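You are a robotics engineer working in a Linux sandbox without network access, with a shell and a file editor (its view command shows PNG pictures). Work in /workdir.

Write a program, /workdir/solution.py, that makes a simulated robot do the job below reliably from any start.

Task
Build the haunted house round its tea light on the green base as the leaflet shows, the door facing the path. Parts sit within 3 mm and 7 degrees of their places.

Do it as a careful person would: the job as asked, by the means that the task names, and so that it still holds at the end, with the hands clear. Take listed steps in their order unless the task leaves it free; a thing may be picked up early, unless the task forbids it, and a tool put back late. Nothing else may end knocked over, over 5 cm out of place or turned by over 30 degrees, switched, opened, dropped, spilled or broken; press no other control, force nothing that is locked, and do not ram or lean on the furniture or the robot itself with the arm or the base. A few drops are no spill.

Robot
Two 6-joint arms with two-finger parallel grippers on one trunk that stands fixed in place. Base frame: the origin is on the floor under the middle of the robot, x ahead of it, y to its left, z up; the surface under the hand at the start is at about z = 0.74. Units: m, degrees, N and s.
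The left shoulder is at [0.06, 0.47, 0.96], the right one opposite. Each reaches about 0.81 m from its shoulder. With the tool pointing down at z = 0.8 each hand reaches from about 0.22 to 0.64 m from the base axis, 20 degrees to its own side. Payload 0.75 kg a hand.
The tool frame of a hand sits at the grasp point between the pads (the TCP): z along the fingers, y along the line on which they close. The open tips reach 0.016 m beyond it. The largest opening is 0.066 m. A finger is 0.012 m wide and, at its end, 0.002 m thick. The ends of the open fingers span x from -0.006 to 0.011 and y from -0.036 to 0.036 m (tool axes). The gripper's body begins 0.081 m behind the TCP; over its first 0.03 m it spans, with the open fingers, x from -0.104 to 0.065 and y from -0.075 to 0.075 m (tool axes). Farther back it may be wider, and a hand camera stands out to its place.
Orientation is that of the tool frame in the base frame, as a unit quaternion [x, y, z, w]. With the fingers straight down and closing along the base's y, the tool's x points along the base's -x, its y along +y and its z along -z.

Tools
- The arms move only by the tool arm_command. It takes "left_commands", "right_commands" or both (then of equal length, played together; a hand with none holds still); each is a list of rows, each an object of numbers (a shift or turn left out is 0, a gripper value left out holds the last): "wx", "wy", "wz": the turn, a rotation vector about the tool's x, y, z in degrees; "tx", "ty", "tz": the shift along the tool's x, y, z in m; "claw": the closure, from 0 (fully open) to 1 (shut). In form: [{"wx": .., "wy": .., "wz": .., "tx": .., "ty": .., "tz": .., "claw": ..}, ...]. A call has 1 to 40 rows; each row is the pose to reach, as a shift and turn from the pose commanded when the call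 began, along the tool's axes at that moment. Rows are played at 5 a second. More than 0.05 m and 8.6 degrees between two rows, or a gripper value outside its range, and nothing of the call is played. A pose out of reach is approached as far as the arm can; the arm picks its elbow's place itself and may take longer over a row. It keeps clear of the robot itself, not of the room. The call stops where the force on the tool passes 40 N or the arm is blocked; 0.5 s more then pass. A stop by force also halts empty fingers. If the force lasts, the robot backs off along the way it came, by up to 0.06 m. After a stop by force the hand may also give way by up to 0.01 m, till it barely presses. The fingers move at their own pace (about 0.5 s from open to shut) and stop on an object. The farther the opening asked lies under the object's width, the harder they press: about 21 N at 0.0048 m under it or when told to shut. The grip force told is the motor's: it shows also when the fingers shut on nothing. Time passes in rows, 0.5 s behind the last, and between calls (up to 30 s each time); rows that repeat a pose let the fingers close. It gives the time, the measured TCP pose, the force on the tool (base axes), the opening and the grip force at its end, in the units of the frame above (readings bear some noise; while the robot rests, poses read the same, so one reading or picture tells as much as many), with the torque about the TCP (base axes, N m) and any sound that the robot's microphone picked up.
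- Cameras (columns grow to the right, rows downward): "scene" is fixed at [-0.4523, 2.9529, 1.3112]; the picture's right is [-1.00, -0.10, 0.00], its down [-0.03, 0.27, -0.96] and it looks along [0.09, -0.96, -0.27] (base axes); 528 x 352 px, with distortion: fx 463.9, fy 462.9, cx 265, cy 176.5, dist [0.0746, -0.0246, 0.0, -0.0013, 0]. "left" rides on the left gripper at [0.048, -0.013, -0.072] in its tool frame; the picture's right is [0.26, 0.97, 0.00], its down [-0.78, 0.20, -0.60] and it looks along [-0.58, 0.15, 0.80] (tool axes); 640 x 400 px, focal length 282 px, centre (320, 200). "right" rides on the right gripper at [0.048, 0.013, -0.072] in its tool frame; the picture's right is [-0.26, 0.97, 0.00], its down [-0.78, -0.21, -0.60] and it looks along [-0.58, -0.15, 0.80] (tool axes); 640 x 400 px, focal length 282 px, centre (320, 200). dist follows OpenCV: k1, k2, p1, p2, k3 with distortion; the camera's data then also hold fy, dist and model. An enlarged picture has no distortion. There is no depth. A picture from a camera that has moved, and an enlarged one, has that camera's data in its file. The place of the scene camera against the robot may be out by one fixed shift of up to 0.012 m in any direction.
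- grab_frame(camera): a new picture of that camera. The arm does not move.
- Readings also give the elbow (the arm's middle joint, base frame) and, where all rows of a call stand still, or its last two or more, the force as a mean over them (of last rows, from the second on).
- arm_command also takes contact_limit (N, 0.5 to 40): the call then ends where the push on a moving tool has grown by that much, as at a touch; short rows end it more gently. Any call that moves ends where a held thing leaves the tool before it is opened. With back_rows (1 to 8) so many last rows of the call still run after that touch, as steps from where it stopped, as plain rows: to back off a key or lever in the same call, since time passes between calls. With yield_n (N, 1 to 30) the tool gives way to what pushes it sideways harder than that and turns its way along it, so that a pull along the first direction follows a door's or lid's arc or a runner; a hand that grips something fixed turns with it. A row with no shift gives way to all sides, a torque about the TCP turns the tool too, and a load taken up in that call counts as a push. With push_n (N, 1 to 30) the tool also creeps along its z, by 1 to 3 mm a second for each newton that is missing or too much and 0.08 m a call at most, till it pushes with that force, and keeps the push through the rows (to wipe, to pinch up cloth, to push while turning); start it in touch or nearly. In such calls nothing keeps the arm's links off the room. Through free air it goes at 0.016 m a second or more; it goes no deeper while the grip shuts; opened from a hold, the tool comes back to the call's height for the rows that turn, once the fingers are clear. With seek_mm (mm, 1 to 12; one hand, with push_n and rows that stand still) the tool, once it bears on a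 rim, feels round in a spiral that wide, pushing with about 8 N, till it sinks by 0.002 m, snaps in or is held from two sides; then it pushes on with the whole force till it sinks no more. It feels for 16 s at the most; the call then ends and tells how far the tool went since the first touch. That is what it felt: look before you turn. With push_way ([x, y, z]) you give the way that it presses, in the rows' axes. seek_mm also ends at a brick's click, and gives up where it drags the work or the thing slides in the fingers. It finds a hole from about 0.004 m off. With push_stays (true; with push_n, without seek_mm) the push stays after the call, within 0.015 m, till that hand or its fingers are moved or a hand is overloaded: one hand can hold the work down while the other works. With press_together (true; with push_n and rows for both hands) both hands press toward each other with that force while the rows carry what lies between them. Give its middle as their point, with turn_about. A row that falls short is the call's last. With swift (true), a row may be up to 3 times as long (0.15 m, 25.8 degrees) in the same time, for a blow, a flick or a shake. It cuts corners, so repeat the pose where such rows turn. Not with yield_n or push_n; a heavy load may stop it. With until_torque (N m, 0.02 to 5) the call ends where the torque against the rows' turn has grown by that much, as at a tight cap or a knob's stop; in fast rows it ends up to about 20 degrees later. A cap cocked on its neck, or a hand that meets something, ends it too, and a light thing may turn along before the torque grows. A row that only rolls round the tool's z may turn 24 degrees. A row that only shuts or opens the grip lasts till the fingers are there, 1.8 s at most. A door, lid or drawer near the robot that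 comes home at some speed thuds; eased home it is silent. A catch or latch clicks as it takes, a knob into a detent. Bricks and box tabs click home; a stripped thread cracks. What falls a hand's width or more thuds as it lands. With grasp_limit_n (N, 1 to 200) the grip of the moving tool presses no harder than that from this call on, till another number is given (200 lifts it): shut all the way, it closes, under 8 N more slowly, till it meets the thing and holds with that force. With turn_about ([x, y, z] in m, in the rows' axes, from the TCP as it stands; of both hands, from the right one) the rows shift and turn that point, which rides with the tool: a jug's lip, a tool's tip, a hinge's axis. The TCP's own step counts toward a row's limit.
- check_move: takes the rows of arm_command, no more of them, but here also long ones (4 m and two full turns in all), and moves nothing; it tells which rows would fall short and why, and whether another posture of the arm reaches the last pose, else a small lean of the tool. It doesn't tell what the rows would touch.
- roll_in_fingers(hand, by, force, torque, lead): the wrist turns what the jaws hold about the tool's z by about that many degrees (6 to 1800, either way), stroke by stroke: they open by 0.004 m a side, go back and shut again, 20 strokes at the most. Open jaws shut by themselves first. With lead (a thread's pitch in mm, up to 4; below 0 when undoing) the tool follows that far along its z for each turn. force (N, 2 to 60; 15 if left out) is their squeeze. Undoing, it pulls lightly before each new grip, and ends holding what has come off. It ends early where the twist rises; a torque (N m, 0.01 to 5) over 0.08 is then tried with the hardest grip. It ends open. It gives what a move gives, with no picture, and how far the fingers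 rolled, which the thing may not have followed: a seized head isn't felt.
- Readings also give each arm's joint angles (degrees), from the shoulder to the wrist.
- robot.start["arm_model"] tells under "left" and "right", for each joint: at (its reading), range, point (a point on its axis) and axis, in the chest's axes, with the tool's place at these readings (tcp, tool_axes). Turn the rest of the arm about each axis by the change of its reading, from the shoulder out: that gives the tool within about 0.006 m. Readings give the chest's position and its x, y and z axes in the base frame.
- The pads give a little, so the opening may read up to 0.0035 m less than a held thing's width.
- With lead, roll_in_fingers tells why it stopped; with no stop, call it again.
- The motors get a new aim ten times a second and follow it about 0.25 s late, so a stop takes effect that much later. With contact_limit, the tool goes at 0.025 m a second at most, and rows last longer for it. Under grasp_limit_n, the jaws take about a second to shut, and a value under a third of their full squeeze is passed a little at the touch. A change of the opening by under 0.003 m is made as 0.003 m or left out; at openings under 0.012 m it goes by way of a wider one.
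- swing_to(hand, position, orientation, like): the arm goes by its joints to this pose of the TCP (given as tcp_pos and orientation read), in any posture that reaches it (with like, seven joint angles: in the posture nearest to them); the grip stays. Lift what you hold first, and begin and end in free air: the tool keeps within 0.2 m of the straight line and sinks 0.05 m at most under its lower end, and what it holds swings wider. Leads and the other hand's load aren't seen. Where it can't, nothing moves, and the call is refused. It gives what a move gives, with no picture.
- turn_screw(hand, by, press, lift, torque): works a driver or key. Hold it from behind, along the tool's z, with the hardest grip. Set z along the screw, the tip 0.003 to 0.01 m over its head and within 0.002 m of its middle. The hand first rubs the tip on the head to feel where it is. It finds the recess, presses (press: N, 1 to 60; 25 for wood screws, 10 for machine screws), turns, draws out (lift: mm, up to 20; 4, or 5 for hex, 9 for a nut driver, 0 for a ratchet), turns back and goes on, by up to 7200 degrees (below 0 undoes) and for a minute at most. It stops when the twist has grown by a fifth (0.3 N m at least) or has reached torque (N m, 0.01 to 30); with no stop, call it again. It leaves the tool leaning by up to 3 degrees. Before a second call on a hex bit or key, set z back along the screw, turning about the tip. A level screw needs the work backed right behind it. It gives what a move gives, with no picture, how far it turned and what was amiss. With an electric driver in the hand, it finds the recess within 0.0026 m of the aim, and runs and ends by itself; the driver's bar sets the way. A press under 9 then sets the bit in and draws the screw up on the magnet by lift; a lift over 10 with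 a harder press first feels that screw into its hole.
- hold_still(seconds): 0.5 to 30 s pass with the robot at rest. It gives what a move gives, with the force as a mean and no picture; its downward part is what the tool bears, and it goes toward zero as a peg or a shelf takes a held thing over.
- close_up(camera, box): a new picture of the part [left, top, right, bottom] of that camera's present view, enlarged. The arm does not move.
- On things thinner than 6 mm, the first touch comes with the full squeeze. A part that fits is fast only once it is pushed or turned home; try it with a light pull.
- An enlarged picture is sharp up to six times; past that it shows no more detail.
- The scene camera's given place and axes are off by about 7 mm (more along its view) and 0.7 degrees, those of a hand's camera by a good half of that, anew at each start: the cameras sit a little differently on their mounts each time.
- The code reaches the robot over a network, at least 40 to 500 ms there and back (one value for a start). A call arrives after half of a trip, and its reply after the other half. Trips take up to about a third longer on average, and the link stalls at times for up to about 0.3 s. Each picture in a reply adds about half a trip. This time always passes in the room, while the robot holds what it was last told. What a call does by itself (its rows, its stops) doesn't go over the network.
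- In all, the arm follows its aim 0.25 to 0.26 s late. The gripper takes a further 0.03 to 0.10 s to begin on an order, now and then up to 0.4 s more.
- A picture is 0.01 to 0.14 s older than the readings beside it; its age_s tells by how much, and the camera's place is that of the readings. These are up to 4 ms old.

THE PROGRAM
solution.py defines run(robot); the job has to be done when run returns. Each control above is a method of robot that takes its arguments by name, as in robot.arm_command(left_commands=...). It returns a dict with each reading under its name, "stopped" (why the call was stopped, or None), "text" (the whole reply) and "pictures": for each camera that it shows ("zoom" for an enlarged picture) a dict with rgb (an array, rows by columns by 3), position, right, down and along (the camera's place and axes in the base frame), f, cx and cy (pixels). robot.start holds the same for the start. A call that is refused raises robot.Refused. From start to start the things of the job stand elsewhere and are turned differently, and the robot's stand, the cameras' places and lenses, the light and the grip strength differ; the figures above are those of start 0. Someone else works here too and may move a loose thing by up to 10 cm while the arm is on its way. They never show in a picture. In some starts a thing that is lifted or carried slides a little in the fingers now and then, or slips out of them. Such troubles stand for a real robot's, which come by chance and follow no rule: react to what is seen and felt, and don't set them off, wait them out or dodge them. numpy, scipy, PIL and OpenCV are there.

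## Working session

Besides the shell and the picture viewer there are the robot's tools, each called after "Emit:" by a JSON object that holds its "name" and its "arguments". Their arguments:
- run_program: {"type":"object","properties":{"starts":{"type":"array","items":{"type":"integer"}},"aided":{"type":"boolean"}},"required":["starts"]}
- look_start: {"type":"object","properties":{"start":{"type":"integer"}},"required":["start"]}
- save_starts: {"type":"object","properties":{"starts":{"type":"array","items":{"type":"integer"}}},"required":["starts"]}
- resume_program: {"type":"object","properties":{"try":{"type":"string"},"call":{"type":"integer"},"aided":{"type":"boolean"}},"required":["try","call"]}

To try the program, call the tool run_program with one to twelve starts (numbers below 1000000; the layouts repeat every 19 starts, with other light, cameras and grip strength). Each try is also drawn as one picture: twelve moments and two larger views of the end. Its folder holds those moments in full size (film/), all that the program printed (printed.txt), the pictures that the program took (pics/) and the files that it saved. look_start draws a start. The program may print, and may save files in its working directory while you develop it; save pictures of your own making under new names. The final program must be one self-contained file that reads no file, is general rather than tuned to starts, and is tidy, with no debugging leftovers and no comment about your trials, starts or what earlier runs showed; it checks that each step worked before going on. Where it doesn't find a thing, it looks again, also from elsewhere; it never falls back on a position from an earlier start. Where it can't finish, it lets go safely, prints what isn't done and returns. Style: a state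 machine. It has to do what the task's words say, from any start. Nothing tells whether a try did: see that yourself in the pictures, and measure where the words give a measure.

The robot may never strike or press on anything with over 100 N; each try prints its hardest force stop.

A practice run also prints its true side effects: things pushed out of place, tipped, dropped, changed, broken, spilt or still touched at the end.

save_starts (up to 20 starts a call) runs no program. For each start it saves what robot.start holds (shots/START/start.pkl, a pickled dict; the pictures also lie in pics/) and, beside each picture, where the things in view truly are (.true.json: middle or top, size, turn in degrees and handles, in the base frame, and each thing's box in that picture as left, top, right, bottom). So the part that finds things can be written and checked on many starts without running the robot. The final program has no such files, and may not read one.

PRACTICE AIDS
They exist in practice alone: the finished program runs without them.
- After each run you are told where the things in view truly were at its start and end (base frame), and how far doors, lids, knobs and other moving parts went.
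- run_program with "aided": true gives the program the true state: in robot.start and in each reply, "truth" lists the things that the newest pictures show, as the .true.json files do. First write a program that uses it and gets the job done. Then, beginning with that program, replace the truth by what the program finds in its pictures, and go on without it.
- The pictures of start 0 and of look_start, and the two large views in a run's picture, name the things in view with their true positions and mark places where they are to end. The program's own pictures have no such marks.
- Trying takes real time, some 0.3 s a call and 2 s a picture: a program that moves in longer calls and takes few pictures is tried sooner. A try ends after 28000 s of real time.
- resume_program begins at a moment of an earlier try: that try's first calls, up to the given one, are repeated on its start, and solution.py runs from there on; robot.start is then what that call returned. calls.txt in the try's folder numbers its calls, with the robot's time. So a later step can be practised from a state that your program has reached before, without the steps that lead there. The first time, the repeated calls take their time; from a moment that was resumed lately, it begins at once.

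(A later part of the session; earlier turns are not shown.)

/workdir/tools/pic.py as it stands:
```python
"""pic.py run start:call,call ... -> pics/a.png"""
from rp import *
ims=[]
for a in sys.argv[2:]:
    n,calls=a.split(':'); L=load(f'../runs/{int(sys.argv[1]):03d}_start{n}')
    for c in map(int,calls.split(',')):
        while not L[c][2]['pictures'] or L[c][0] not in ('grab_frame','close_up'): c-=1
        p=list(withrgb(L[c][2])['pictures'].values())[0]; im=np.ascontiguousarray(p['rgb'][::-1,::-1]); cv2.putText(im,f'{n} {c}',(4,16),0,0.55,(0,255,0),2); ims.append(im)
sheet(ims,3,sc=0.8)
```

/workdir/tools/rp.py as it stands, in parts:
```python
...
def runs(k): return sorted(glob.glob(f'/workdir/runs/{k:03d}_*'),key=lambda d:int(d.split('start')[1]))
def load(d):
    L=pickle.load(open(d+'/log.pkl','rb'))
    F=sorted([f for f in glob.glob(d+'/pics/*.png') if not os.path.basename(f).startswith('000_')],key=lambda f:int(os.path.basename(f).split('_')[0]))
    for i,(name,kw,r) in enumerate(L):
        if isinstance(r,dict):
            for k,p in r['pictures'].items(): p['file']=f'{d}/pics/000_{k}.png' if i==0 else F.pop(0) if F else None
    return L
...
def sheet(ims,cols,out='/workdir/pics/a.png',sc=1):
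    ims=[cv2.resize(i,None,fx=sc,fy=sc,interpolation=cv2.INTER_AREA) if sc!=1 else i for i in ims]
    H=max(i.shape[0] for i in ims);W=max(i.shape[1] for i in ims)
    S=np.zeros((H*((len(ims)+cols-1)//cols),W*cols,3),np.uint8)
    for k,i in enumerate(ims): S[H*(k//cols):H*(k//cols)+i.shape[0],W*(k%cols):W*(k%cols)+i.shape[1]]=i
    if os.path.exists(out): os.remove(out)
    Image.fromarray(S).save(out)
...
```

Emit:
{"name": "run_program", "arguments": {"starts": [131,132,133,134,135,136,137,138,139,140,141,142]}}

```text
start 131: the program ran to its end; ended at 1055 s after 633 calls; force stops 0; side effects: none; picture: runs/029_start131/film.png
truly, at the start (base frame, m): graveyard base middle [0.568, -0.011, 0.749], turned -180.0 degrees; battery tea light middle [0.356, -0.036, 0.758], turned 93.0 degrees; window wall middle [0.425, 0.215, 0.776], turned -112.0 degrees; window wall middle [0.396, 0.226, 0.776], turned -112.0 degrees; window wall middle [0.366, 0.238, 0.776], turned -112.0 degrees; door wall middle [0.336, 0.25, 0.776], turned -112.0 degrees; grooved corner post middle [0.5, -0.182, 0.782], turned -102.0 degrees; grooved corner post middle [0.491, -0.225, 0.782], turned -102.0 degrees; grooved corner post middle [0.482, -0.268, 0.782], turned -102.0 degrees; grooved corner post middle [0.473, -0.311, 0.782], turned -102.0 degrees; upper storey middle [0.604, 0.177, 0.768], turned 40.0 degrees; slate roof middle [0.537, 0.322, 0.758], turned -62.0 degrees; chimney middle [0.572, -0.328, 0.756], turned 176.0 degrees; chimney middle [0.7, -0.266, 0.756], turned -27.0 degrees; roof bat middle [0.422, -0.274, 0.775], turned -102.0 degrees; gravestone middle [0.384, -0.169, 0.766], turned -102.0 degrees
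truly, at the end (base frame, m): graveyard base middle [0.345, 0.001, 0.749], turned -91.0 degrees; window wall middle [0.364, -0.036, 0.786], turned 179.0 degrees; door wall middle [0.329, 0.001, 0.786], turned -91.0 degrees; grooved corner post middle [0.4, -0.037, 0.782], turned -91.0 degrees; grooved corner post middle [0.329, 0.037, 0.782], turned -1.0 degrees; grooved corner post middle [0.328, -0.035, 0.782], turned -91.0 degrees; upper storey middle [0.365, 0.0, 0.842], turned 89.0 degrees; slate roof middle [0.366, 0.0, 0.882], turned 89.0 degrees; chimney middle [0.366, 0.026, 0.906], turned 179.0 degrees; chimney middle [0.365, -0.026, 0.906], turned -92.0 degrees; roof bat middle [0.366, 0.0, 0.921], turned -91.0 degrees; gravestone middle [0.294, -0.06, 0.766], turned -91.0 degrees; dead tree middle [0.296, 0.068, 0.778], turned -91.0 degrees; earring box middle [0.387, -0.525, 0.748], turned -84.0 degrees; wall holder middle [0.38, 0.232, 0.747], turned -112.0 degrees; post holder middle [0.427, -0.238, 0.747], turned -102.0 degrees
The house is built.

start 132: the program ran to its end; ended at 1073 s after 676 calls; force stops 0; side effects: none; picture: runs/029_start132/film.png
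truly, at the start (base frame, m): graveyard base middle [0.384, 0.027, 0.749], turned -87.0 degrees; battery tea light middle [0.226, 0.386, 0.758], turned -132.0 degrees; window wall middle [0.375, 0.28, 0.776], turned -71.0 degrees; window wall middle [0.345, 0.27, 0.776], turned -71.0 degrees; window wall middle [0.315, 0.26, 0.776], turned -71.0 degrees; door wall middle [0.284, 0.25, 0.776], turned -71.0 degrees; grooved corner post middle [0.402, -0.151, 0.782], turned -103.0 degrees; grooved corner post middle [0.392, -0.193, 0.782], turned -103.0 degrees; grooved corner post middle [0.382, -0.236, 0.782], turned -103.0 degrees; grooved corner post middle [0.371, -0.279, 0.782], turned -103.0 degrees; upper storey middle [0.539, 0.335, 0.768], turned 40.0 degrees; slate roof middle [0.398, 0.403, 0.758], turned 54.0 degrees; chimney middle [0.241, -0.017, 0.756], turned 73.0 degrees; roof bat middle [0.321, -0.24, 0.775], turned -103.0 degrees; gravestone middle [0.287, -0.134, 0.766], turned -103.0 degrees; dead tree middle [0.341, -0.157, 0.778], turned -103.0 degrees
truly, at the end (base frame, m): graveyard base middle [0.346, 0.025, 0.749], turned -86.0 degrees; window wall middle [0.368, -0.01, 0.786], turned -176.0 degrees; window wall middle [0.364, 0.062, 0.786], turned 4.0 degrees; door wall middle [0.33, 0.024, 0.786], turned -86.0 degrees; grooved corner post middle [0.4, 0.064, 0.782], turned 4.0 degrees; grooved corner post middle [0.328, 0.059, 0.782], turned 4.0 degrees; grooved corner post middle [0.332, -0.013, 0.782], turned -86.0 degrees; upper storey middle [0.367, 0.026, 0.842], turned -86.0 degrees; slate roof middle [0.367, 0.025, 0.882], turned 94.0 degrees; chimney middle [0.369, 0.0, 0.906], turned 94.0 degrees; chimney middle [0.366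, 0.051, 0.906], turned -176.0 degrees; roof bat middle [0.367, 0.025, 0.921], turned -87.0 degrees; gravestone middle [0.3, -0.04, 0.766], turned -86.0 degrees; dead tree middle [0.292, 0.087, 0.778], turned -86.0 degrees; earring box middle [0.287, -0.475, 0.748], turned -84.0 degrees; wall holder middle [0.331, 0.264, 0.747], turned -71.0 degrees
Setback: the post did not go in
Setback: the tree did not go in
Setback: the tree did not go in
Setback: the tree did not go in
The house is built.

start 133: the program ran to its end; ended at 1097 s after 649 calls; force stops 0; side effects: none; picture: runs/029_start133/film.png
truly, at the start (base frame, m): graveyard base middle [0.544, -0.031, 0.749], turned -17.0 degrees; battery tea light middle [0.339, 0.034, 0.758], turned -8.0 degrees; window wall middle [0.452, 0.202, 0.776], turned -103.0 degrees; window wall middle [0.421, 0.209, 0.776], turned -103.0 degrees; window wall middle [0.39, 0.216, 0.776], turned -103.0 degrees; door wall middle [0.359, 0.223, 0.776], turned -103.0 degrees; grooved corner post middle [0.506, -0.182, 0.782], turned -90.0 degrees; grooved corner post middle [0.506, -0.226, 0.782], turned -90.0 degrees; grooved corner post middle [0.506, -0.27, 0.782], turned -90.0 degrees; grooved corner post middle [0.506, -0.314, 0.782], turned -90.0 degrees; upper storey middle [0.563, 0.179, 0.768], turned -67.0 degrees; slate roof middle [0.36, 0.329, 0.758], turned -146.0 degrees; chimney middle [0.636, -0.189, 0.756], turned -147.0 degrees; chimney middle [0.309, -0.324, 0.756], turned 71.0 degrees; roof bat middle [0.448, -0.288, 0.775], turned -90.0 degrees; gravestone middle [0.39, -0.192, 0.766], turned -90.0 degrees
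truly, at the end (base frame, m): graveyard base middle [0.383, -0.037, 0.749], turned -17.0 degrees; battery tea light middle [0.389, -0.017, 0.772], turned -81.0 degrees; window wall middle [0.423, -0.028, 0.786], turned 74.0 degrees; window wall middle [0.354, -0.008, 0.786], turned -106.0 degrees; door wall middle [0.379, -0.052, 0.786], turned -16.0 degrees; grooved corner post middle [0.413, -0.063, 0.782], turned -17.0 degrees; grooved corner post middle [0.344, -0.042, 0.782], turned -17.0 degrees; grooved corner post middle [0.364, 0.027, 0.782], turned 74.0 degrees; upper storey middle [0.389, -0.018, 0.842], turned -16.0 degrees; slate roof middle [0.389, -0.017, 0.882], turned -16.0 degrees; chimney middle [0.415, -0.024, 0.906], turned -107.0 degrees; roof bat middle [0.389, -0.017, 0.921], turned -16.0 degrees; gravestone middle [0.428, -0.103, 0.766], turned -17.0 degrees; dead tree middle [0.304, -0.066, 0.778], turned -17.0 degrees; earring box middle [0.387, -0.525, 0.748], turned -84.0 degrees; post holder middle [0.447, -0.248, 0.747], turned -90.0 degrees
Setback: the tea light is not where it was
Setback: stopped in row 6 (right hand): the held thing left the tool; the commanded pose is now the measured one
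Setback: the tree did not go in
The house is built.

start 134: the program ran to its end; ended at 1257 s after 715 calls; force stops 1, the hardest at 40 N; side effects: none; picture: runs/029_start134/film.png
truly, at the start (base frame, m): graveyard base middle [0.49, 0.079, 0.749], turned -167.0 degrees; battery tea light middle [0.364, 0.418, 0.758], turned 179.0 degrees; window wall middle [0.43, 0.278, 0.776], turned -75.0 degrees; window wall middle [0.399, 0.269, 0.776], turned -75.0 degrees; window wall middle [0.368, 0.261, 0.776], turned -75.0 degrees; door wall middle [0.337, 0.253, 0.776], turned -75.0 degrees; grooved corner post middle [0.536, -0.076, 0.782], turned -78.0 degrees; grooved corner post middle [0.545, -0.119, 0.782], turned -78.0 degrees; grooved corner post middle [0.554, -0.162, 0.782], turned -78.0 degrees; grooved corner post middle [0.563, -0.205, 0.782], turned -78.0 degrees; upper storey middle [0.601, 0.258, 0.768], turned -171.0 degrees; slate roof middle [0.469, 0.378, 0.758], turned 20.0 degrees; chimney middle [0.291, -0.131, 0.756], turned -160.0 degrees; chimney middle [0.661, -0.087, 0.756], turned -118.0 degrees; roof bat middle [0.501, -0.192, 0.775], turned -78.0 degrees; gravestone middle [0.424, -0.111, 0.766], turned -78.0 degrees
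truly, at the end (base frame, m): graveyard base middle [0.38, 0.086, 0.749], turned -94.0 degrees; battery tea light middle [0.4, 0.084, 0.772], turned 34.0 degrees; window wall middle [0.398, 0.048, 0.786], turned -3.0 degrees; window wall middle [0.402, 0.12, 0.786], turned -4.0 degrees; door wall middle [0.364, 0.087, 0.786], turned -93.0 degrees; grooved corner post middle [0.362, 0.05, 0.782], turned -4.0 degrees; grooved corner post middle [0.434, 0.046, 0.782], turned -4.0 degrees; grooved corner post middle [0.366, 0.123, 0.782], turned -94.0 degrees; upper storey middle [0.4, 0.084, 0.842], turned 87.0 degrees; slate roof middle [0.4, 0.085, 0.882], turned 87.0 degrees; chimney middle [0.401, 0.111, 0.906], turned -93.0 degrees; chimney middle [0.399, 0.059, 0.906], turned -93.0 degrees; roof bat middle [0.4, 0.085, 0.921], turned -93.0 degrees; gravestone middle [0.326, 0.027, 0.766], turned -94.0 degrees; dead tree middle [0.334, 0.155, 0.778], turned -93.0 degrees; earring box middle [0.387, -0.425, 0.748], turned -84.0 degrees
Setback: the post did not go in
Setback: stopped in row 1 (left hand): the force on the tool passed its limit at 40 N (the readings are from after the stop); the commanded pose is now the measured one
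Setback: the gravestone did not go in
Setback: stopped in row 8 (right hand): the held thing left the tool; the commanded pose is now the measured one
Setback: the gravestone did not go in
The house is built.

start 135: the program ran to its end; ended at 1170 s after 711 calls; force stops 0; side effects: none; picture: runs/029_start135/film.png
truly, at the start (base frame, m): graveyard base middle [0.463, 0.103, 0.749], turned -68.0 degrees; battery tea light middle [0.262, 0.412, 0.758], turned 38.0 degrees; window wall middle [0.32, 0.282, 0.776], turned -90.0 degrees; window wall middle [0.288, 0.282, 0.776], turned -90.0 degrees; window wall middle [0.256, 0.282, 0.776], turned -90.0 degrees; grooved corner post middle [0.565, -0.07, 0.782], turned -99.0 degrees; grooved corner post middle [0.559, -0.113, 0.782], turned -99.0 degrees; grooved corner post middle [0.552, -0.157, 0.782], turned -99.0 degrees; grooved corner post middle [0.546, -0.2, 0.782], turned -99.0 degrees; upper storey middle [0.505, 0.329, 0.768], turned -10.0 degrees; slate roof middle [0.381, 0.406, 0.758], turned 154.0 degrees; chimney middle [0.281, 0.158, 0.756], turned 59.0 degrees; roof bat middle [0.492, -0.166, 0.775], turned -99.0 degrees; gravestone middle [0.449, -0.063, 0.766], turned -99.0 degrees; dead tree middle [0.505, -0.081, 0.778], turned -99.0 degrees; post holder middle [0.498, -0.126, 0.747], turned -99.0 degrees
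truly, at the end (base frame, m): graveyard base middle [0.324, 0.041, 0.749], turned -53.0 degrees; battery tea light middle [0.341, 0.052, 0.772], turned 130.0 degrees; window wall middle [0.362, 0.024, 0.786], turned 37.0 degrees; window wall middle [0.319, 0.081, 0.786], turned -144.0 degrees; door wall middle [0.311, 0.031, 0.786], turned 126.0 degrees; grooved corner post middle [0.333, 0.002, 0.782], turned -53.0 degrees; grooved corner post middle [0.348, 0.103, 0.782], turned -143.0 degrees; grooved corner post middle [0.29, 0.06, 0.782], turned -54.0 degrees; upper storey middle [0.341, 0.052, 0.842], turned -54.0 degrees; slate roof middle [0.342, 0.052, 0.882], turned 126.0 degrees; chimney middle [0.326, 0.073, 0.906], turned 36.0 degrees; chimney middle [0.357, 0.032, 0.906], turned 126.0 degrees; roof bat middle [0.342, 0.052, 0.921], turned -54.0 degrees; gravestone middle [0.321, -0.039, 0.766], turned -54.0 degrees; dead tree middle [0.245, 0.064, 0.778], turned -54.0 degrees; earring box middle [0.287, -0.425, 0.748], turned -84.0 degrees
Setback: the tree did not go in
Setback: the tree did not go in
Setback: the tree did not go in
Setback: the tree has turned in the hand
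The house is built.

start 136: the program ran to its end; ended at 1012 s after 611 calls; force stops 0; side effects: none; picture: runs/029_start136/film.png
truly, at the start (base frame, m): graveyard base middle [0.329, 0.127, 0.749], turned 114.0 degrees; battery tea light middle [0.372, 0.426, 0.758], turned 29.0 degrees; window wall middle [0.385, 0.33, 0.776], turned -75.0 degrees; window wall middle [0.354, 0.322, 0.776], turned -75.0 degrees; window wall middle [0.323, 0.314, 0.776], turned -75.0 degrees; door wall middle [0.292, 0.306, 0.776], turned -75.0 degrees; grooved corner post middle [0.502, -0.065, 0.782], turned -95.0 degrees; grooved corner post middle [0.499, -0.109, 0.782], turned -95.0 degrees; grooved corner post middle [0.495, -0.152, 0.782], turned -95.0 degrees; grooved corner post middle [0.492, -0.196, 0.782], turned -95.0 degrees; upper storey middle [0.535, 0.275, 0.768], turned 172.0 degrees; slate roof middle [0.582, 0.423, 0.758], turned -11.0 degrees; chimney middle [0.496, 0.032, 0.756], turned -143.0 degrees; chimney middle [0.286, -0.175, 0.756], turned -170.0 degrees; roof bat middle [0.436, -0.166, 0.775], turned -95.0 degrees; gravestone middle [0.386, -0.066, 0.766], turned -95.0 degrees
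truly, at the end (base frame, m): graveyard base middle [0.301, 0.065, 0.749], turned 99.0 degrees; window wall middle [0.246, 0.056, 0.786], turned 99.0 degrees; window wall middle [0.287, 0.026, 0.786], turned -171.0 degrees; window wall middle [0.276, 0.097, 0.786], turned -171.0 degrees; door wall middle [0.317, 0.067, 0.786], turned -81.0 degrees; grooved corner post middle [0.311, 0.103, 0.782], turned 9.0 degrees; grooved corner post middle [0.323, 0.032, 0.782], turned -81.0 degrees; grooved corner post middle [0.251, 0.02, 0.782], turned 99.0 degrees; grooved corner post middle [0.24, 0.092, 0.782], turned 99.0 degrees; upper storey middle [0.282, 0.061, 0.842], turned 99.0 degrees; slate roof middle [0.282, 0.061, 0.882], turned -81.0 degrees; chimney middle [0.278, 0.087, 0.906], turned -81.0 degrees; chimney middle [0.286, 0.036, 0.906], turned 9.0 degrees; roof bat middle [0.282, 0.062, 0.921], turned 99.0 degrees; gravestone middle [0.34, 0.134, 0.766], turned 99.0 degrees; dead tree middle [0.36, 0.007, 0.778], turned 99.0 degrees
The house is built.

start 137: the program ran to its end; ended at 1077 s after 670 calls; force stops 0; side effects: none; picture: runs/029_start137/film.png
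truly, at the start (base frame, m): graveyard base middle [0.53, 0.162, 0.749], turned -5.0 degrees; battery tea light middle [0.345, 0.138, 0.758], turned -157.0 degrees; window wall middle [0.494, 0.328, 0.776], turned -98.0 degrees; window wall middle [0.462, 0.333, 0.776], turned -98.0 degrees; window wall middle [0.43, 0.338, 0.776], turned -98.0 degrees; door wall middle [0.399, 0.343, 0.776], turned -98.0 degrees; grooved corner post middle [0.479, -0.036, 0.782], turned -65.0 degrees; grooved corner post middle [0.498, -0.076, 0.782], turned -65.0 degrees; grooved corner post middle [0.517, -0.116, 0.782], turned -65.0 degrees; grooved corner post middle [0.535, -0.156, 0.782], turned -65.0 degrees; upper storey middle [0.641, 0.451, 0.768], turned 108.0 degrees; slate roof middle [0.333, 0.444, 0.758], turned 9.0 degrees; chimney middle [0.401, -0.219, 0.747], turned 102.0 degrees; chimney middle [0.63, 0.054, 0.756], turned 72.0 degrees; roof bat middle [0.472, -0.157, 0.775], turned -65.0 degrees; gravestone middle [0.379, -0.095, 0.766], turned -65.0 degrees
truly, at the end (base frame, m): graveyard base middle [0.39, 0.099, 0.749], turned -94.0 degrees; window wall middle [0.408, 0.062, 0.786], turned -4.0 degrees; window wall middle [0.413, 0.133, 0.786], turned -4.0 degrees; door wall middle [0.374, 0.1, 0.786], turned -94.0 degrees; grooved corner post middle [0.448, 0.131, 0.782], turned -94.0 degrees; grooved corner post middle [0.376, 0.136, 0.782], turned -93.0 degrees; grooved corner post middle [0.371, 0.064, 0.782], turned -3.0 degrees; upper storey middle [0.41, 0.097, 0.842], turned 86.0 degrees; slate roof middle [0.409, 0.097, 0.882], turned 86.0 degrees; chimney middle [0.407, 0.07, 0.906], turned -94.0 degrees; chimney middle [0.411, 0.122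, 0.906], turned -4.0 degrees; roof bat middle [0.409, 0.097, 0.921], turned -94.0 degrees; gravestone middle [0.336, 0.04, 0.766], turned -94.0 degrees; dead tree middle [0.344, 0.169, 0.778], turned -93.0 degrees; earring box middle [0.387, -0.375, 0.748], turned -84.0 degrees; wall holder middle [0.446, 0.336, 0.747], turned -98.0 degrees
Setback: the post did not go in
Setback: the post did not go in
The house is built.

start 138: the program ran to its end; ended at 1212 s after 748 calls; force stops 0; side effects: none; picture: runs/029_start138/film.png
truly, at the start (base frame, m): graveyard base middle [0.406, -0.031, 0.749], turned -6.0 degrees; battery tea light middle [0.672, 0.31, 0.758], turned 13.0 degrees; window wall middle [0.456, 0.174, 0.776], turned -93.0 degrees; window wall middle [0.424, 0.175, 0.776], turned -93.0 degrees; window wall middle [0.392, 0.176, 0.776], turned -93.0 degrees; door wall middle [0.36, 0.178, 0.776], turned -93.0 degrees; grooved corner post middle [0.484, -0.175, 0.782], turned -76.0 degrees; grooved corner post middle [0.495, -0.218, 0.782], turned -76.0 degrees; grooved corner post middle [0.506, -0.261, 0.782], turned -76.0 degrees; grooved corner post middle [0.516, -0.303, 0.782], turned -76.0 degrees; upper storey middle [0.586, 0.188, 0.768], turned -36.0 degrees; slate roof middle [0.359, 0.316, 0.758], turned -51.0 degrees; chimney middle [0.596, -0.147, 0.756], turned -165.0 degrees; chimney middle [0.642, -0.278, 0.756], turned -92.0 degrees; roof bat middle [0.454, -0.292, 0.775], turned -76.0 degrees; gravestone middle [0.374, -0.214, 0.766], turned -76.0 degrees
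truly, at the end (base frame, m): graveyard base middle [0.38, -0.035, 0.749], turned -6.0 degrees; window wall middle [0.347, -0.012, 0.786], turned -96.0 degrees; door wall middle [0.379, -0.052, 0.786], turned -6.0 degrees; grooved corner post middle [0.415, -0.055, 0.782], turned -6.0 degrees; grooved corner post middle [0.351, 0.024, 0.782], turned -6.0 degrees; grooved corner post middle [0.343, -0.047, 0.782], turned -6.0 degrees; upper storey middle [0.383, -0.016, 0.842], turned -6.0 degrees; slate roof middle [0.384, -0.017, 0.882], turned 174.0 degrees; roof bat middle [0.383, -0.017, 0.921], turned -6.0 degrees; gravestone middle [0.437, -0.091, 0.766], turned -6.0 degrees; dead tree middle [0.309, -0.077, 0.778], turned -6.0 degrees; earring box middle [0.387, -0.525, 0.748], turned -84.0 degrees; post holder middle [0.44, -0.256, 0.747], turned -76.0 degrees
Setback: the tea light is not where it was
Setback: the gravestone did not go in
Setback: the gravestone did not go in
Setback: the gravestone did not go in
Setback: the gravestone did not go in
Setback: the gravestone did not go in
Setback: the gravestone did not go in
Setback: the gravestone did not go in
The house is built.

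start 139: the program ran to its end; ended at 1203 s after 645 calls; force stops 0; side effects: none; picture: runs/029_start139/film.png
truly, at the start (base frame, m): graveyard base middle [0.397, 0.054, 0.749], turned 106.0 degrees; battery tea light middle [0.288, 0.225, 0.758], turned -159.0 degrees; window wall middle [0.486, 0.264, 0.776], turned -92.0 degrees; window wall middle [0.454, 0.265, 0.776], turned -92.0 degrees; window wall middle [0.422, 0.266, 0.776], turned -92.0 degrees; door wall middle [0.39, 0.267, 0.776], turned -92.0 degrees; grooved corner post middle [0.436, -0.15, 0.782], turned -99.0 degrees; grooved corner post middle [0.43, -0.193, 0.782], turned -99.0 degrees; grooved corner post middle [0.423, -0.237, 0.782], turned -99.0 degrees; grooved corner post middle [0.416, -0.28, 0.782], turned -99.0 degrees; upper storey middle [0.637, 0.224, 0.768], turned -113.0 degrees; slate roof middle [0.508, 0.394, 0.758], turned 171.0 degrees; chimney middle [0.548, -0.055, 0.756], turned -142.0 degrees; roof bat middle [0.363, -0.246, 0.775], turned -99.0 degrees; gravestone middle [0.32, -0.143, 0.766], turned -99.0 degrees; dead tree middle [0.376, -0.161, 0.778], turned -99.0 degrees
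truly, at the end (base frame, m): graveyard base middle [0.376, -0.001, 0.749], turned 3.0 degrees; window wall middle [0.339, 0.018, 0.786], turned 93.0 degrees; grooved corner post middle [0.338, 0.054, 0.782], turned 3.0 degrees; grooved corner post middle [0.341, -0.018, 0.782], turned 3.0 degrees; upper storey middle [0.376, 0.02, 0.842], turned -177.0 degrees; slate roof middle [0.376, 0.021, 0.882], turned 3.0 degrees; roof bat middle [0.377, 0.021, 0.921], turned 3.0 degrees; gravestone middle [0.44, -0.047, 0.766], turned 3.0 degrees; dead tree middle [0.312, -0.053, 0.778], turned 3.0 degrees; earring box middle [0.337, -0.475, 0.748], turned -84.0 degrees; candle tin middle [0.442, -0.475, 0.748], turned -100.0 degrees; post holder middle [0.368, -0.207, 0.747], turned -99.0 degrees; wall holder middle [0.438, 0.265, 0.747], turned -92.0 degrees
Setback: the window wall does not sit well
The house is built.

start 140: the program ran to its end; ended at 1025 s after 607 calls; force stops 0; side effects: none; picture: runs/029_start140/film.png
truly, at the start (base frame, m): graveyard base middle [0.386, 0.136, 0.749], turned -92.0 degrees; battery tea light middle [0.312, 0.451, 0.758], turned -95.0 degrees; window wall middle [0.408, 0.36, 0.776], turned -87.0 degrees; window wall middle [0.376, 0.358, 0.776], turned -87.0 degrees; window wall middle [0.344, 0.356, 0.776], turned -87.0 degrees; door wall middle [0.312, 0.355, 0.776], turned -87.0 degrees; grooved corner post middle [0.548, -0.037, 0.782], turned -107.0 degrees; grooved corner post middle [0.535, -0.079, 0.782], turned -107.0 degrees; grooved corner post middle [0.522, -0.121, 0.782], turned -107.0 degrees; grooved corner post middle [0.51, -0.163, 0.782], turned -107.0 degrees; upper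 storey middle [0.526, 0.332, 0.768], turned -113.0 degrees; slate roof middle [0.435, 0.452, 0.758], turned 177.0 degrees; chimney middle [0.246, -0.152, 0.756], turned 3.0 degrees; chimney middle [0.417, -0.253, 0.756], turned -9.0 degrees; roof bat middle [0.462, -0.122, 0.775], turned -107.0 degrees; gravestone middle [0.433, -0.014, 0.766], turned -107.0 degrees
truly, at the end (base frame, m): graveyard base middle [0.341, 0.139, 0.749], turned -107.0 degrees; window wall middle [0.37, 0.167, 0.786], turned -17.0 degrees; window wall middle [0.35, 0.098, 0.786], turned -16.0 degrees; door wall middle [0.326, 0.143, 0.786], turned -107.0 degrees; grooved corner post middle [0.405, 0.157, 0.782], turned 163.0 degrees; grooved corner post middle [0.385, 0.088, 0.782], turned -107.0 degrees; grooved corner post middle [0.315, 0.109, 0.782], turned -16.0 degrees; grooved corner post middle [0.336, 0.178, 0.782], turned -16.0 degrees; upper storey middle [0.36, 0.133, 0.842], turned 74.0 degrees; slate roof middle [0.359, 0.133, 0.882], turned 74.0 degrees; chimney middle [0.352, 0.108, 0.906], turned -106.0 degrees; chimney middle [0.367, 0.158, 0.906], turned -16.0 degrees; roof bat middle [0.359, 0.133, 0.921], turned -106.0 degrees; gravestone middle [0.276, 0.093, 0.766], turned -106.0 degrees; dead tree middle [0.312, 0.216, 0.778], turned -107.0 degrees; earring box middle [0.337, -0.375, 0.748], turned -84.0 degrees
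The house is built.

start 141: the program ran to its end; ended at 1081 s after 595 calls; force stops 0; side effects: none; picture: runs/029_start141/film.png
truly, at the start (base frame, m): graveyard base middle [0.403, 0.122, 0.749], turned -169.0 degrees; battery tea light middle [0.348, 0.376, 0.758], turned -141.0 degrees; window wall middle [0.368, 0.275, 0.776], turned -96.0 degrees; window wall middle [0.337, 0.279, 0.776], turned -96.0 degrees; window wall middle [0.305, 0.283, 0.776], turned -96.0 degrees; door wall middle [0.273, 0.286, 0.776], turned -96.0 degrees; grooved corner post middle [0.453, -0.043, 0.782], turned -82.0 degrees; grooved corner post middle [0.459, -0.086, 0.782], turned -82.0 degrees; grooved corner post middle [0.466, -0.13, 0.782], turned -82.0 degrees; grooved corner post middle [0.472, -0.173, 0.782], turned -82.0 degrees; upper storey middle [0.496, 0.297, 0.768], turned -158.0 degrees; slate roof middle [0.539, 0.428, 0.758], turned 101.0 degrees; chimney middle [0.247, -0.264, 0.756], turned -70.0 degrees; chimney middle [0.248, -0.114, 0.756], turned -144.0 degrees; roof bat middle [0.411, -0.156, 0.775], turned -82.0 degrees; gravestone middle [0.34, -0.07, 0.766], turned -82.0 degrees
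truly, at the end (base frame, m): graveyard base middle [0.363, 0.098, 0.749], turned -139.0 degrees; window wall middle [0.404, 0.106, 0.786], turned -49.0 degrees; window wall middle [0.349, 0.058, 0.786], turned 131.0 degrees; door wall middle [0.353, 0.11, 0.786], turned -140.0 degrees; grooved corner post middle [0.38, 0.133, 0.782], turned -139.0 degrees; grooved corner post middle [0.427, 0.079, 0.782], turned -49.0 degrees; grooved corner post middle [0.325, 0.086, 0.782], turned -50.0 degrees; grooved corner post middle [0.372, 0.031, 0.782], turned -49.0 degrees; upper storey middle [0.376, 0.082, 0.842], turned 40.0 degrees; slate roof middle [0.377, 0.082, 0.882], turned -140.0 degrees; chimney middle [0.357, 0.065, 0.906], turned 130.0 degrees; chimney middle [0.397, 0.099, 0.906], turned 130.0 degrees; roof bat middle [0.377, 0.082, 0.921], turned -141.0 degrees; gravestone middle [0.283, 0.095, 0.766], turned -140.0 degrees; dead tree middle [0.381, 0.179, 0.778], turned -140.0 degrees; earring box middle [0.287, -0.425, 0.748], turned -84.0 degrees
The house is built.

start 142: the program ran to its end; ended at 1150 s after 621 calls; force stops 0; side effects: none; picture: runs/029_start142/film.png
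truly, at the start (base frame, m): graveyard base middle [0.306, 0.062, 0.749], turned -9.0 degrees; window wall middle [0.393, 0.256, 0.776], turned -73.0 degrees; window wall middle [0.362, 0.247, 0.776], turned -73.0 degrees; window wall middle [0.332, 0.238, 0.776], turned -73.0 degrees; door wall middle [0.301, 0.228, 0.776], turned -73.0 degrees; grooved corner post middle [0.348, -0.129, 0.782], turned -74.0 degrees; grooved corner post middle [0.36, -0.171, 0.782], turned -74.0 degrees; grooved corner post middle [0.372, -0.213, 0.782], turned -74.0 degrees; grooved corner post middle [0.384, -0.256, 0.782], turned -74.0 degrees; upper storey middle [0.536, 0.28, 0.768], turned -168.0 degrees; slate roof middle [0.476, 0.389, 0.758], turned 2.0 degrees; chimney middle [0.445, 0.025, 0.756], turned -144.0 degrees; chimney middle [0.309, -0.072, 0.756], turned 13.0 degrees; roof bat middle [0.322, -0.247, 0.775], turned -74.0 degrees; gravestone middle [0.239, -0.172, 0.766], turned -74.0 degrees; dead tree middle [0.298, -0.165, 0.778], turned -74.0 degrees
truly, at the end (base frame, m): graveyard base middle [0.319, -0.001, 0.749], turned -8.0 degrees; battery tea light middle [0.322, 0.018, 0.772], turned -72.0 degrees; window wall middle [0.286, 0.023, 0.786], turned 82.0 degrees; window wall middle [0.327, 0.054, 0.786], turned -8.0 degrees; door wall middle [0.316, -0.017, 0.786], turned 172.0 degrees; grooved corner post middle [0.363, 0.049, 0.782], turned 82.0 degrees; grooved corner post middle [0.281, -0.012, 0.782], turned -8.0 degrees; grooved corner post middle [0.352, -0.022, 0.782], turned -8.0 degrees; grooved corner post middle [0.291, 0.059, 0.782], turned 81.0 degrees; upper storey middle [0.322, 0.018, 0.842], turned 171.0 degrees; slate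 roof middle [0.322, 0.018, 0.882], turned 171.0 degrees; chimney middle [0.348, 0.014, 0.906], turned 171.0 degrees; chimney middle [0.296, 0.023, 0.906], turned -9.0 degrees; roof bat middle [0.322, 0.019, 0.921], turned -9.0 degrees; gravestone middle [0.373, -0.06, 0.766], turned -8.0 degrees; dead tree middle [0.246, -0.042, 0.778], turned -8.0 degrees
Setback: the base was not gripped well
The house is built.
```

```bash
cd /workdir/runs; ls 029_start135 029_start135/film; cat 029_start135/printed.txt | head
```

```text
029_start135:
calls.txt
film
film.png
log.pkl
pics
printed.txt
solution.py
trace.txt
truth.pkl

029_start135/film:
00_0s.png
01_42s.png
02_69s.png
03_116s.png
04_206s.png
05_267s.png
06_388s.png
07_484s.png
08_668s.png
09_912s.png
10_1015s.png
11_1170s.png
Setback: the tree did not go in
Setback: the tree did not go in
Setback: the tree did not go in
Setback: the tree has turned in the hand
The house is built.
```

View /workdir/runs/029_start135/film.png

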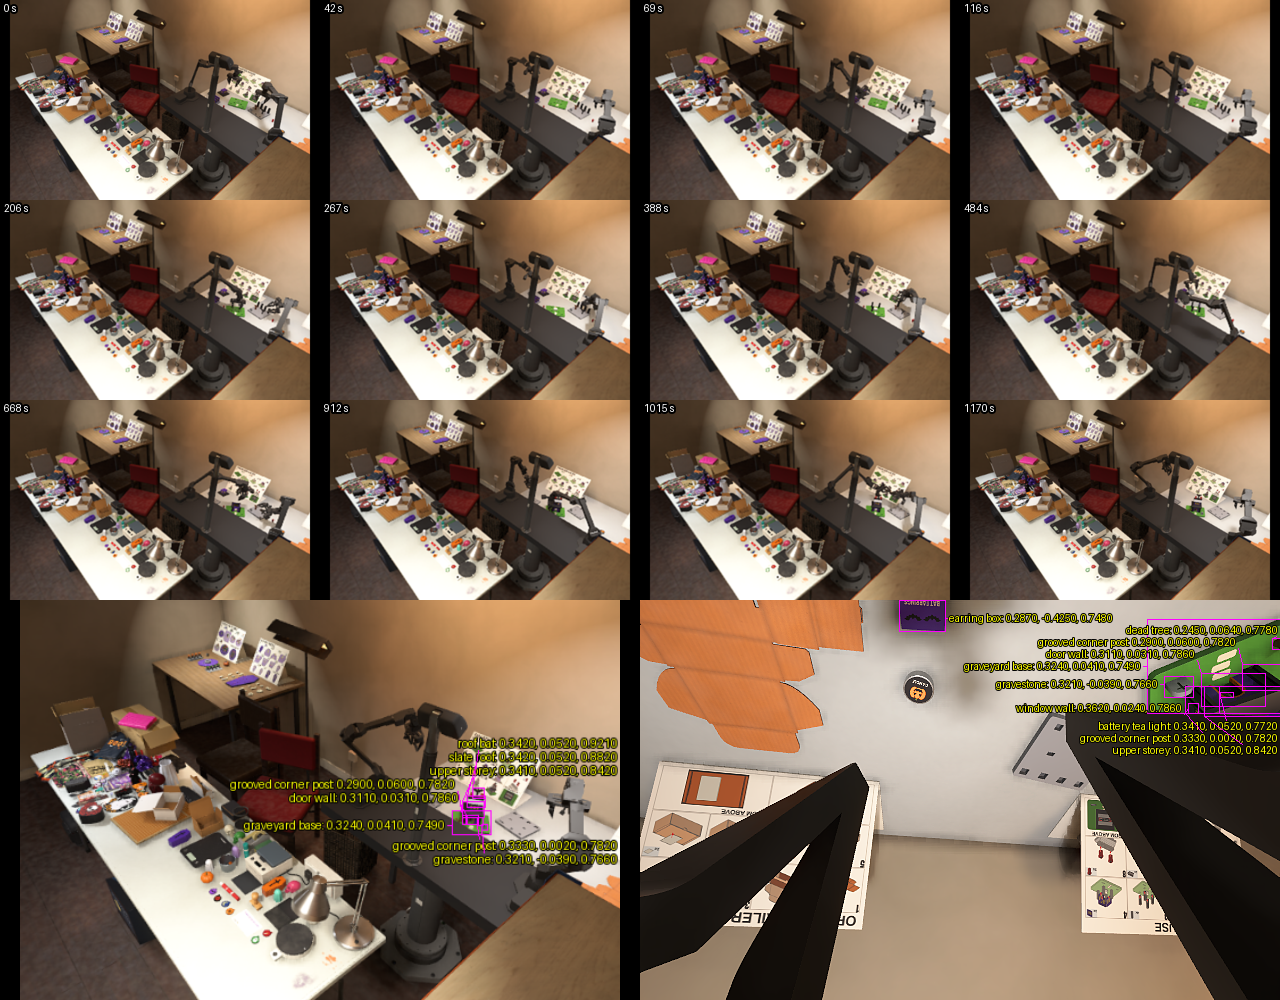

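```bash
cd /workdir/tools; cat > ends.py <<'EOF'
"""ends.py run: the last two pictures of each try"""
from rp import *
ims=[]
for d in runs(int(sys.argv[1])):
    F=sorted([f for f in glob.glob(d+'/pics/*.png')],key=lambda f:int(os.path.basename(f).split('_')[0]))[-2:]
    for f in F:
        im=np.array(Image.open(f).convert('RGB'))[::-1,::-1][:,80:560].copy(); cv2.putText(im,d.split('start')[1],(4,30),0,1,(0,255,0),2); ims.append(im)
sheet(ims,6,sc=0.55)
EOF
python ends.py 29
```

```text
(no output)
```

View /workdir/pics/a.png

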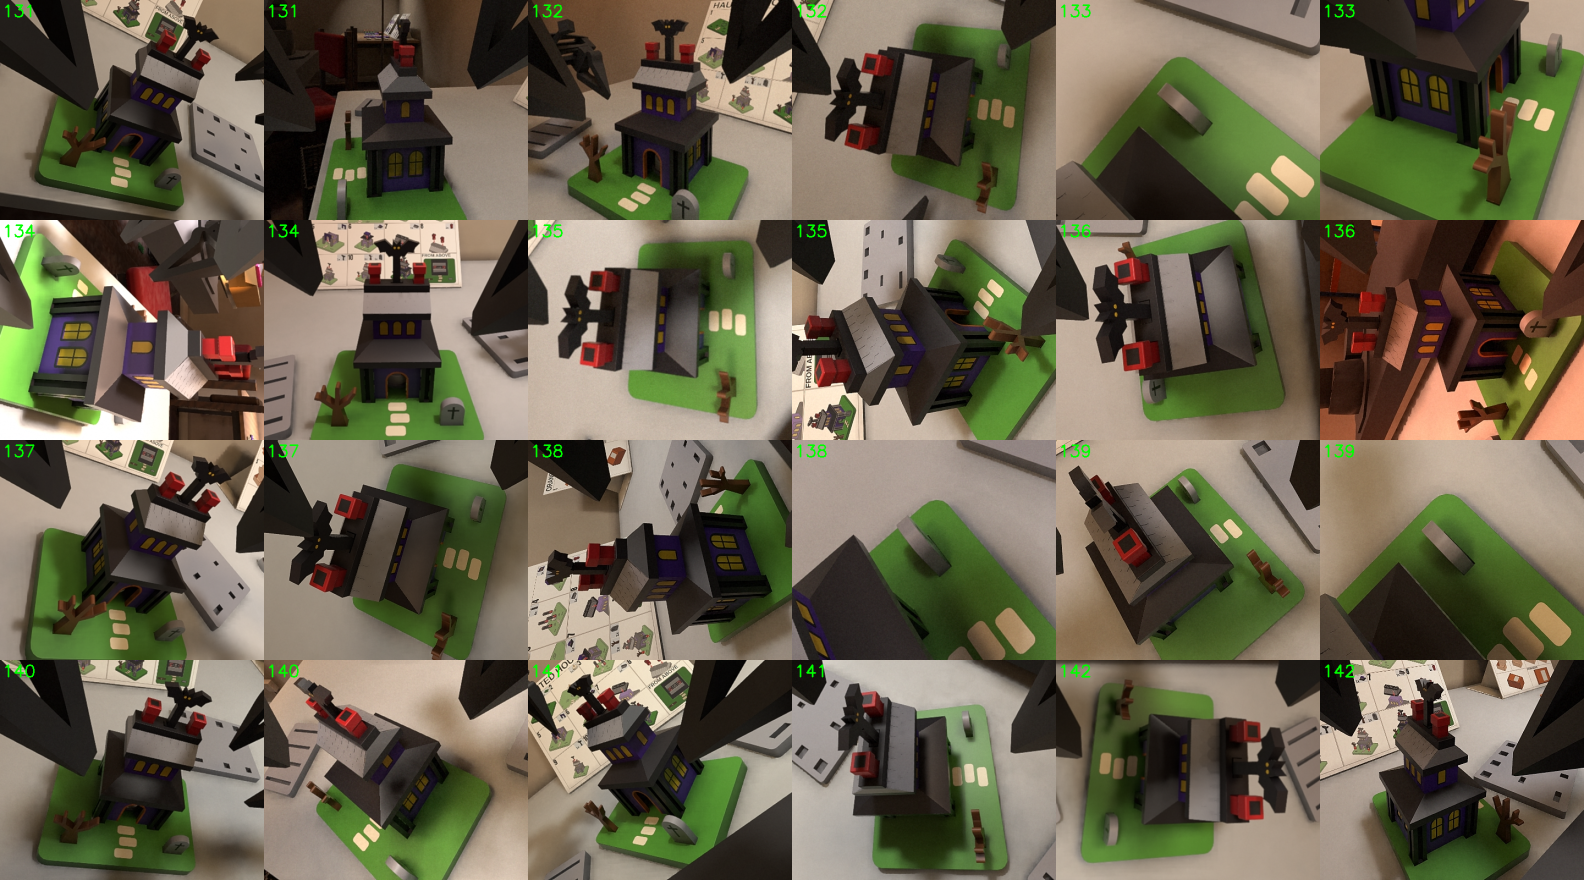

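```bash
cd /workdir/runs; n=$(grep -n "approach.*gravestone" 029_start138/trace.txt | head -1 | cut -d: -f1); sed -n "$n,\$p" 029_start138/trace.txt | grep -v "== \(insert\|carry\|aim\|choose\|grasp\)" | cut -c1-330 | head -60
```

```text
 521 == approach t=877 cpu=99 gravestone right cost 0.71 tilt 20 w 8+11 at [374.5 -220.6 744.3] -76 to [439.5 -96.6 743.8]
 524    fit post holder: s0.81 n165 d[-0.9 0.8 -0.6][0.3 -0.1 -0.3]
 524    refit post holder True [444.5 -259.6 739.3] -76.8 lean 0.4
 527    homed [0.22 0.79 1.69] in 0
 530    homed [-0.04 -0.13 -0.23] in 3
 537    fit gravestone: s0.82 n84 d[-0.5 -0.2 -0.5][-0.2 0.6 -0.1]
 537    fit base: s0.94 n717 d[-0.2 -0.5 0.3][-0.0 0.2 -0.0]
 545    lower e10 left 7.0 n7 [-1.3 -1.6 5.0]1.0 [0.7 0.2 2.4]1.1 [0.3 -0.1 -0.4]-1.0 [0.6 0.2 -0.7]1.2 [0.7 0.5 -2.5]1.3 [0.8 0.5 -2.5]6.6 [1.0 1.1 -3.0]12.3
 546 SETBACK the gravestone did not go in
 551    fit gravestone: s0.91 n71 d[-0.1 -0.4 -1.0][-0.2 -0.0 0.4]
 551    fit base: s0.98 n474 d[0.3 0.2 0.1][0.1 -0.1 0.2]
 562    lower e10 left 5.9 n10 [-0.5 -0.7 5.4]0.5 [0.4 0.0 3.7]-0.2 [0.6 0.1 2.3]0.3 [1.3 0.8 0.9]1.2 [0.1 -0.1 1.2]0.2 [0.1 -0.1 1.1]-0.3 [0.0 0.0 -0.8]0.6 [-0.1 -0.1 -2.5]1.4 [0.3 0.2 -3.7]7.6 [0.3 0.6 -4.1]13.5
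 564    fit gravestone: s0.93 n63 d[0.7 0.2 2.2][-0.3 -0.0 -0.1]
 564    fit base: s0.94 n417 d[0.2 -0.2 -0.6][0.0 -0.2 0.0]
 565 SETBACK the gravestone did not go in
 570    fit gravestone: s0.92 n100 d[-0.8 0.1 -1.3][0.4 0.1 0.2]
 570    fit base: s0.96 n318 d[-0.0 0.1 0.1][0.0 -0.0 0.0]
 581    lower e10 left 6.7 n10 [-0.4 -0.9 6.0]-0.5 [0.1 -0.3 3.6]-1.1 [0.6 0.3 3.2]2.1 [0.6 0.1 2.0]1.9 [1.1 0.6 1.3]1.9 [0.4 0.3 0.6]0.5 [0.6 0.3 0.3]0.0 [-0.3 -0.3 -2.5]0.9 [0.2 0.3 -3.2]8.0 [0.6 1.3 -3.3]13.5
 582 SETBACK the gravestone did not go in
 587    fit gravestone: s0.89 n89 d[0.7 -0.1 0.7][-0.2 -0.4 -0.5]
 587    fit base: s0.94 n557 d[0.1 0.7 0.7][-0.1 0.4 0.0]
 599    lower e10 left 7.8 n11 [-1.4 -0.9 4.5]0.7 [0.3 0.4 3.0]1.6 [0.3 0.5 2.6]0.6 [0.8 0.9 -0.1]0.0 [0.8 0.9 0.0]1.0 [0.7 0.8 0.1]0.3 [0.1 0.3 0.1]0.3 [0.3 0.3 0.0]0.4 [0.8 0.3 -1.7]2.3 [0.8 0.3 -1.4]4.0 [0.7 0.5 -2.2]10.6
 600 SETBACK the gravestone did not go in
 606    fit gravestone: s0.94 n73 d[-0.9 0.1 -1.6][0.3 0.3 0.3]
 606    fit base: s0.94 n541 d[0.4 -0.2 0.2][0.1 -0.1 0.1]
 627    lower e10 left 6.9 n20 [-0.6 -1.5 6.4]0.3 [1.1 -0.1 3.6]0.0 [1.5 0.1 2.5]0.6 [1.4 0.2 2.3]0.4 [-0.0 1.3 1.7]0.8 [-0.1 1.3 1.7]1.1 [-0.1 1.3 1.6]0.0 [0.2 0.9 1.7]0.6 [0.8 0.8 0.8]1.1 [1.0 0.8 0.9]1.9 [0.8 0.1 1.0]0.7 [1.4 0.5 0.4]1.5 [1.5 0.3 -0.2]0.9 [1.1 -0.1 -0.1]0.1 [1.9 0.5 -0.5]0.4 [2.0 0.6 -0.7]0.1 [2.0 0.6 -0.7]0.
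 628 SETBACK the gravestone did not go in
 633    fit gravestone: s0.95 n70 d[0.9 0.2 1.1][0.1 -0.3 0.2]
 633    fit base: s0.99 n423 d[-0.1 0.1 0.2][0.1 0.0 0.0]
 651    lower e10 left 8.1 n17 [0.4 -1.5 4.5]0.4 [0.7 0.7 1.9]1.2 [0.5 0.5 2.0]-0.4 [1.0 0.9 1.6]0.5 [0.9 0.7 1.4]0.7 [0.8 0.7 1.2]0.3 [0.3 0.4 1.2]0.1 [0.2 0.3 0.8]0.5 [0.7 0.6 0.3]0.2 [1.1 0.9 -0.3]1.2 [1.0 0.8 -0.5]-0.5 [0.6 0.4 -0.3]-0.6 [0.1 -0.0 -1.3]0.8 [0.6 0.4 -1.6]3.4 [1.8 1.2 -1.9]2.9 [2.0 1.6 -1.8]4.1 [2.0 2.4 -1.9]9
 652 SETBACK the gravestone did not go in
 658    fit gravestone: s0.80 n90 d[-0.7 -0.3 -0.1][-0.1 0.8 -0.1]
 658    fit base: s0.93 n546 d[0.1 0.4 0.9][-0.0 0.2 -0.0]
 679    lower e10 left 7.4 n20 [-1.0 -0.5 5.4]0.3 [0.2 0.4 2.6]-0.5 [0.4 0.8 1.1]-0.6 [0.6 0.8 1.1]0.5 [0.6 0.9 1.1]0.8 [0.1 0.4 1.2]-0.5 [0.0 0.5 1.2]-0.6 [0.6 0.9 1.0]0.8 [0.6 0.9 0.8]0.5 [1.7 1.6 0.3]1.3 [0.4 0.4 0.4]0.6 [-0.2 -0.0 0.4]0.3 [0.9 1.0 -0.1]2.0 [0.5 0.6 -0.1]1.2 [0.9 0.8 -0.2]0.8 [1.5 1.4 -1.8]1.1 [0.9 1.0 -1.9]0
 680 SETBACK the gravestone did not go in
 685    fit gravestone: s0.90 n89 d[0.7 0.7 0.8][0.1 -0.5 -0.0]
 685    fit base: s0.92 n493 d[-0.1 -0.4 0.5][0.0 0.2 0.0]
 698    lower e10 left 0.5 n12 [-0.9 -0.2 4.2]0.4 [0.5 0.5 2.4]0.8 [1.4 1.0 2.1]1.0 [1.0 0.5 2.0]-0.5 [0.1 -0.1 2.2]-0.7 [0.1 -0.2 2.1]0.7 [1.6 1.2 -0.0]0.8 [0.2 0.0 0.1]1.2 [0.1 -0.5 -1.8]0.1 [0.7 0.0 -2.3]0.7 [0.4 0.3 -4.0]2.1 [0.4 0.2 -9.5]1.7
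 698 == release t=1124 cpu=113
 701 == check t=1129 cpu=113
 703    fit base: s0.93 n477 d[0.2 0.3 0.7][-0.0 0.2 0.0]
 703    fit base: s0.93 n481 d[-0.0 0.0 0.6][-0.0 0.1 0.0]
 703    fit gravestone: s0.94 n104 d[0.0 -0.1 0.1][-0.5 0.1 -0.1]
 703    gauge 11
 703 == inspect t=1129 cpu=113
 707    fit base: s0.94 n527 d[0.6 -1.0 1.2][-0.1 0.2 0.1]
 707    fit upper storey: s0.93 n324 d[-0.6 0.7 -0.0][-0.0 0.1 -0.1]
 707    fit roof: s0.92 n313 d[-0.9 0.5 -0.3][0.2 -0.3 -0.1]
 707    fit base: s0.94 n547 d[0.1 0.1 1.3][-0.0 0.2 0.0]
 707    fit upper storey: s0.93 n319 d[-0.1 -0.2 -0.2][-0.1 0.0 0.0]
 707    fit roof: s0.92 n314 d[-0.2 -0.3 -0.2][-0.1 -0.0 0.0]
 707    fit chimney: s0.91 n91 d[-0.5 -0.3 -0.1][-0.7 0.0 0.7]
 707    fit chimney: s0.94 n99 d[-0.9 -1.0 0.1][-1.5 1.0 0.4]
 707    fit bat: s0.83 n126 d[-0.1 -0.4 -1.1][-0.2 0.2 0.2]
 707    fit gravestone: s0.92 n107 d[0.3 0.3 0.4][-0.2 0.1 0.4]
 707    gauge 11 11 11 11 11 11
 707 == approach t=1135 cpu=117 tree right cost 0.04 tilt 20 w 8+11 at [434.1 -216.5 743.1] -77 to [314.1 -82.1 745.5]
 710    fit post holder: s0.86 n260 d[-0.2 -0.3 -0.1][0.3 0.1 0.1]
 710    refit post holder True [444.1 -259.5 739.9] -76.8 lean 0.3
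 714    homed [0.61 -0.63 -0.70] in 0
```

```bash
cd /workdir/src; sed -n 1,218p d_kit.py | grep -n -i "stone\|tree\|def base\|slot\|hole" | head -40; cd ../tools; python pic.py 29 138:536,537,563,564
```

```text
67:def base_kind():
186:def tree_kind():
195:    return Kind('tree', shape, ['brown'], 1, pinches)
198:def stone_kind():
204:    return Kind('gravestone', shape, ['grey'], 1, pinches)
212:BAT, TREE, STONE = bat_kind(), tree_kind(), stone_kind()
216:          + [(TREE, spot(-45, 0, 4)), (BAT, spot(40, 0, 4)), (STONE, spot(-55, -58, 4))],
```

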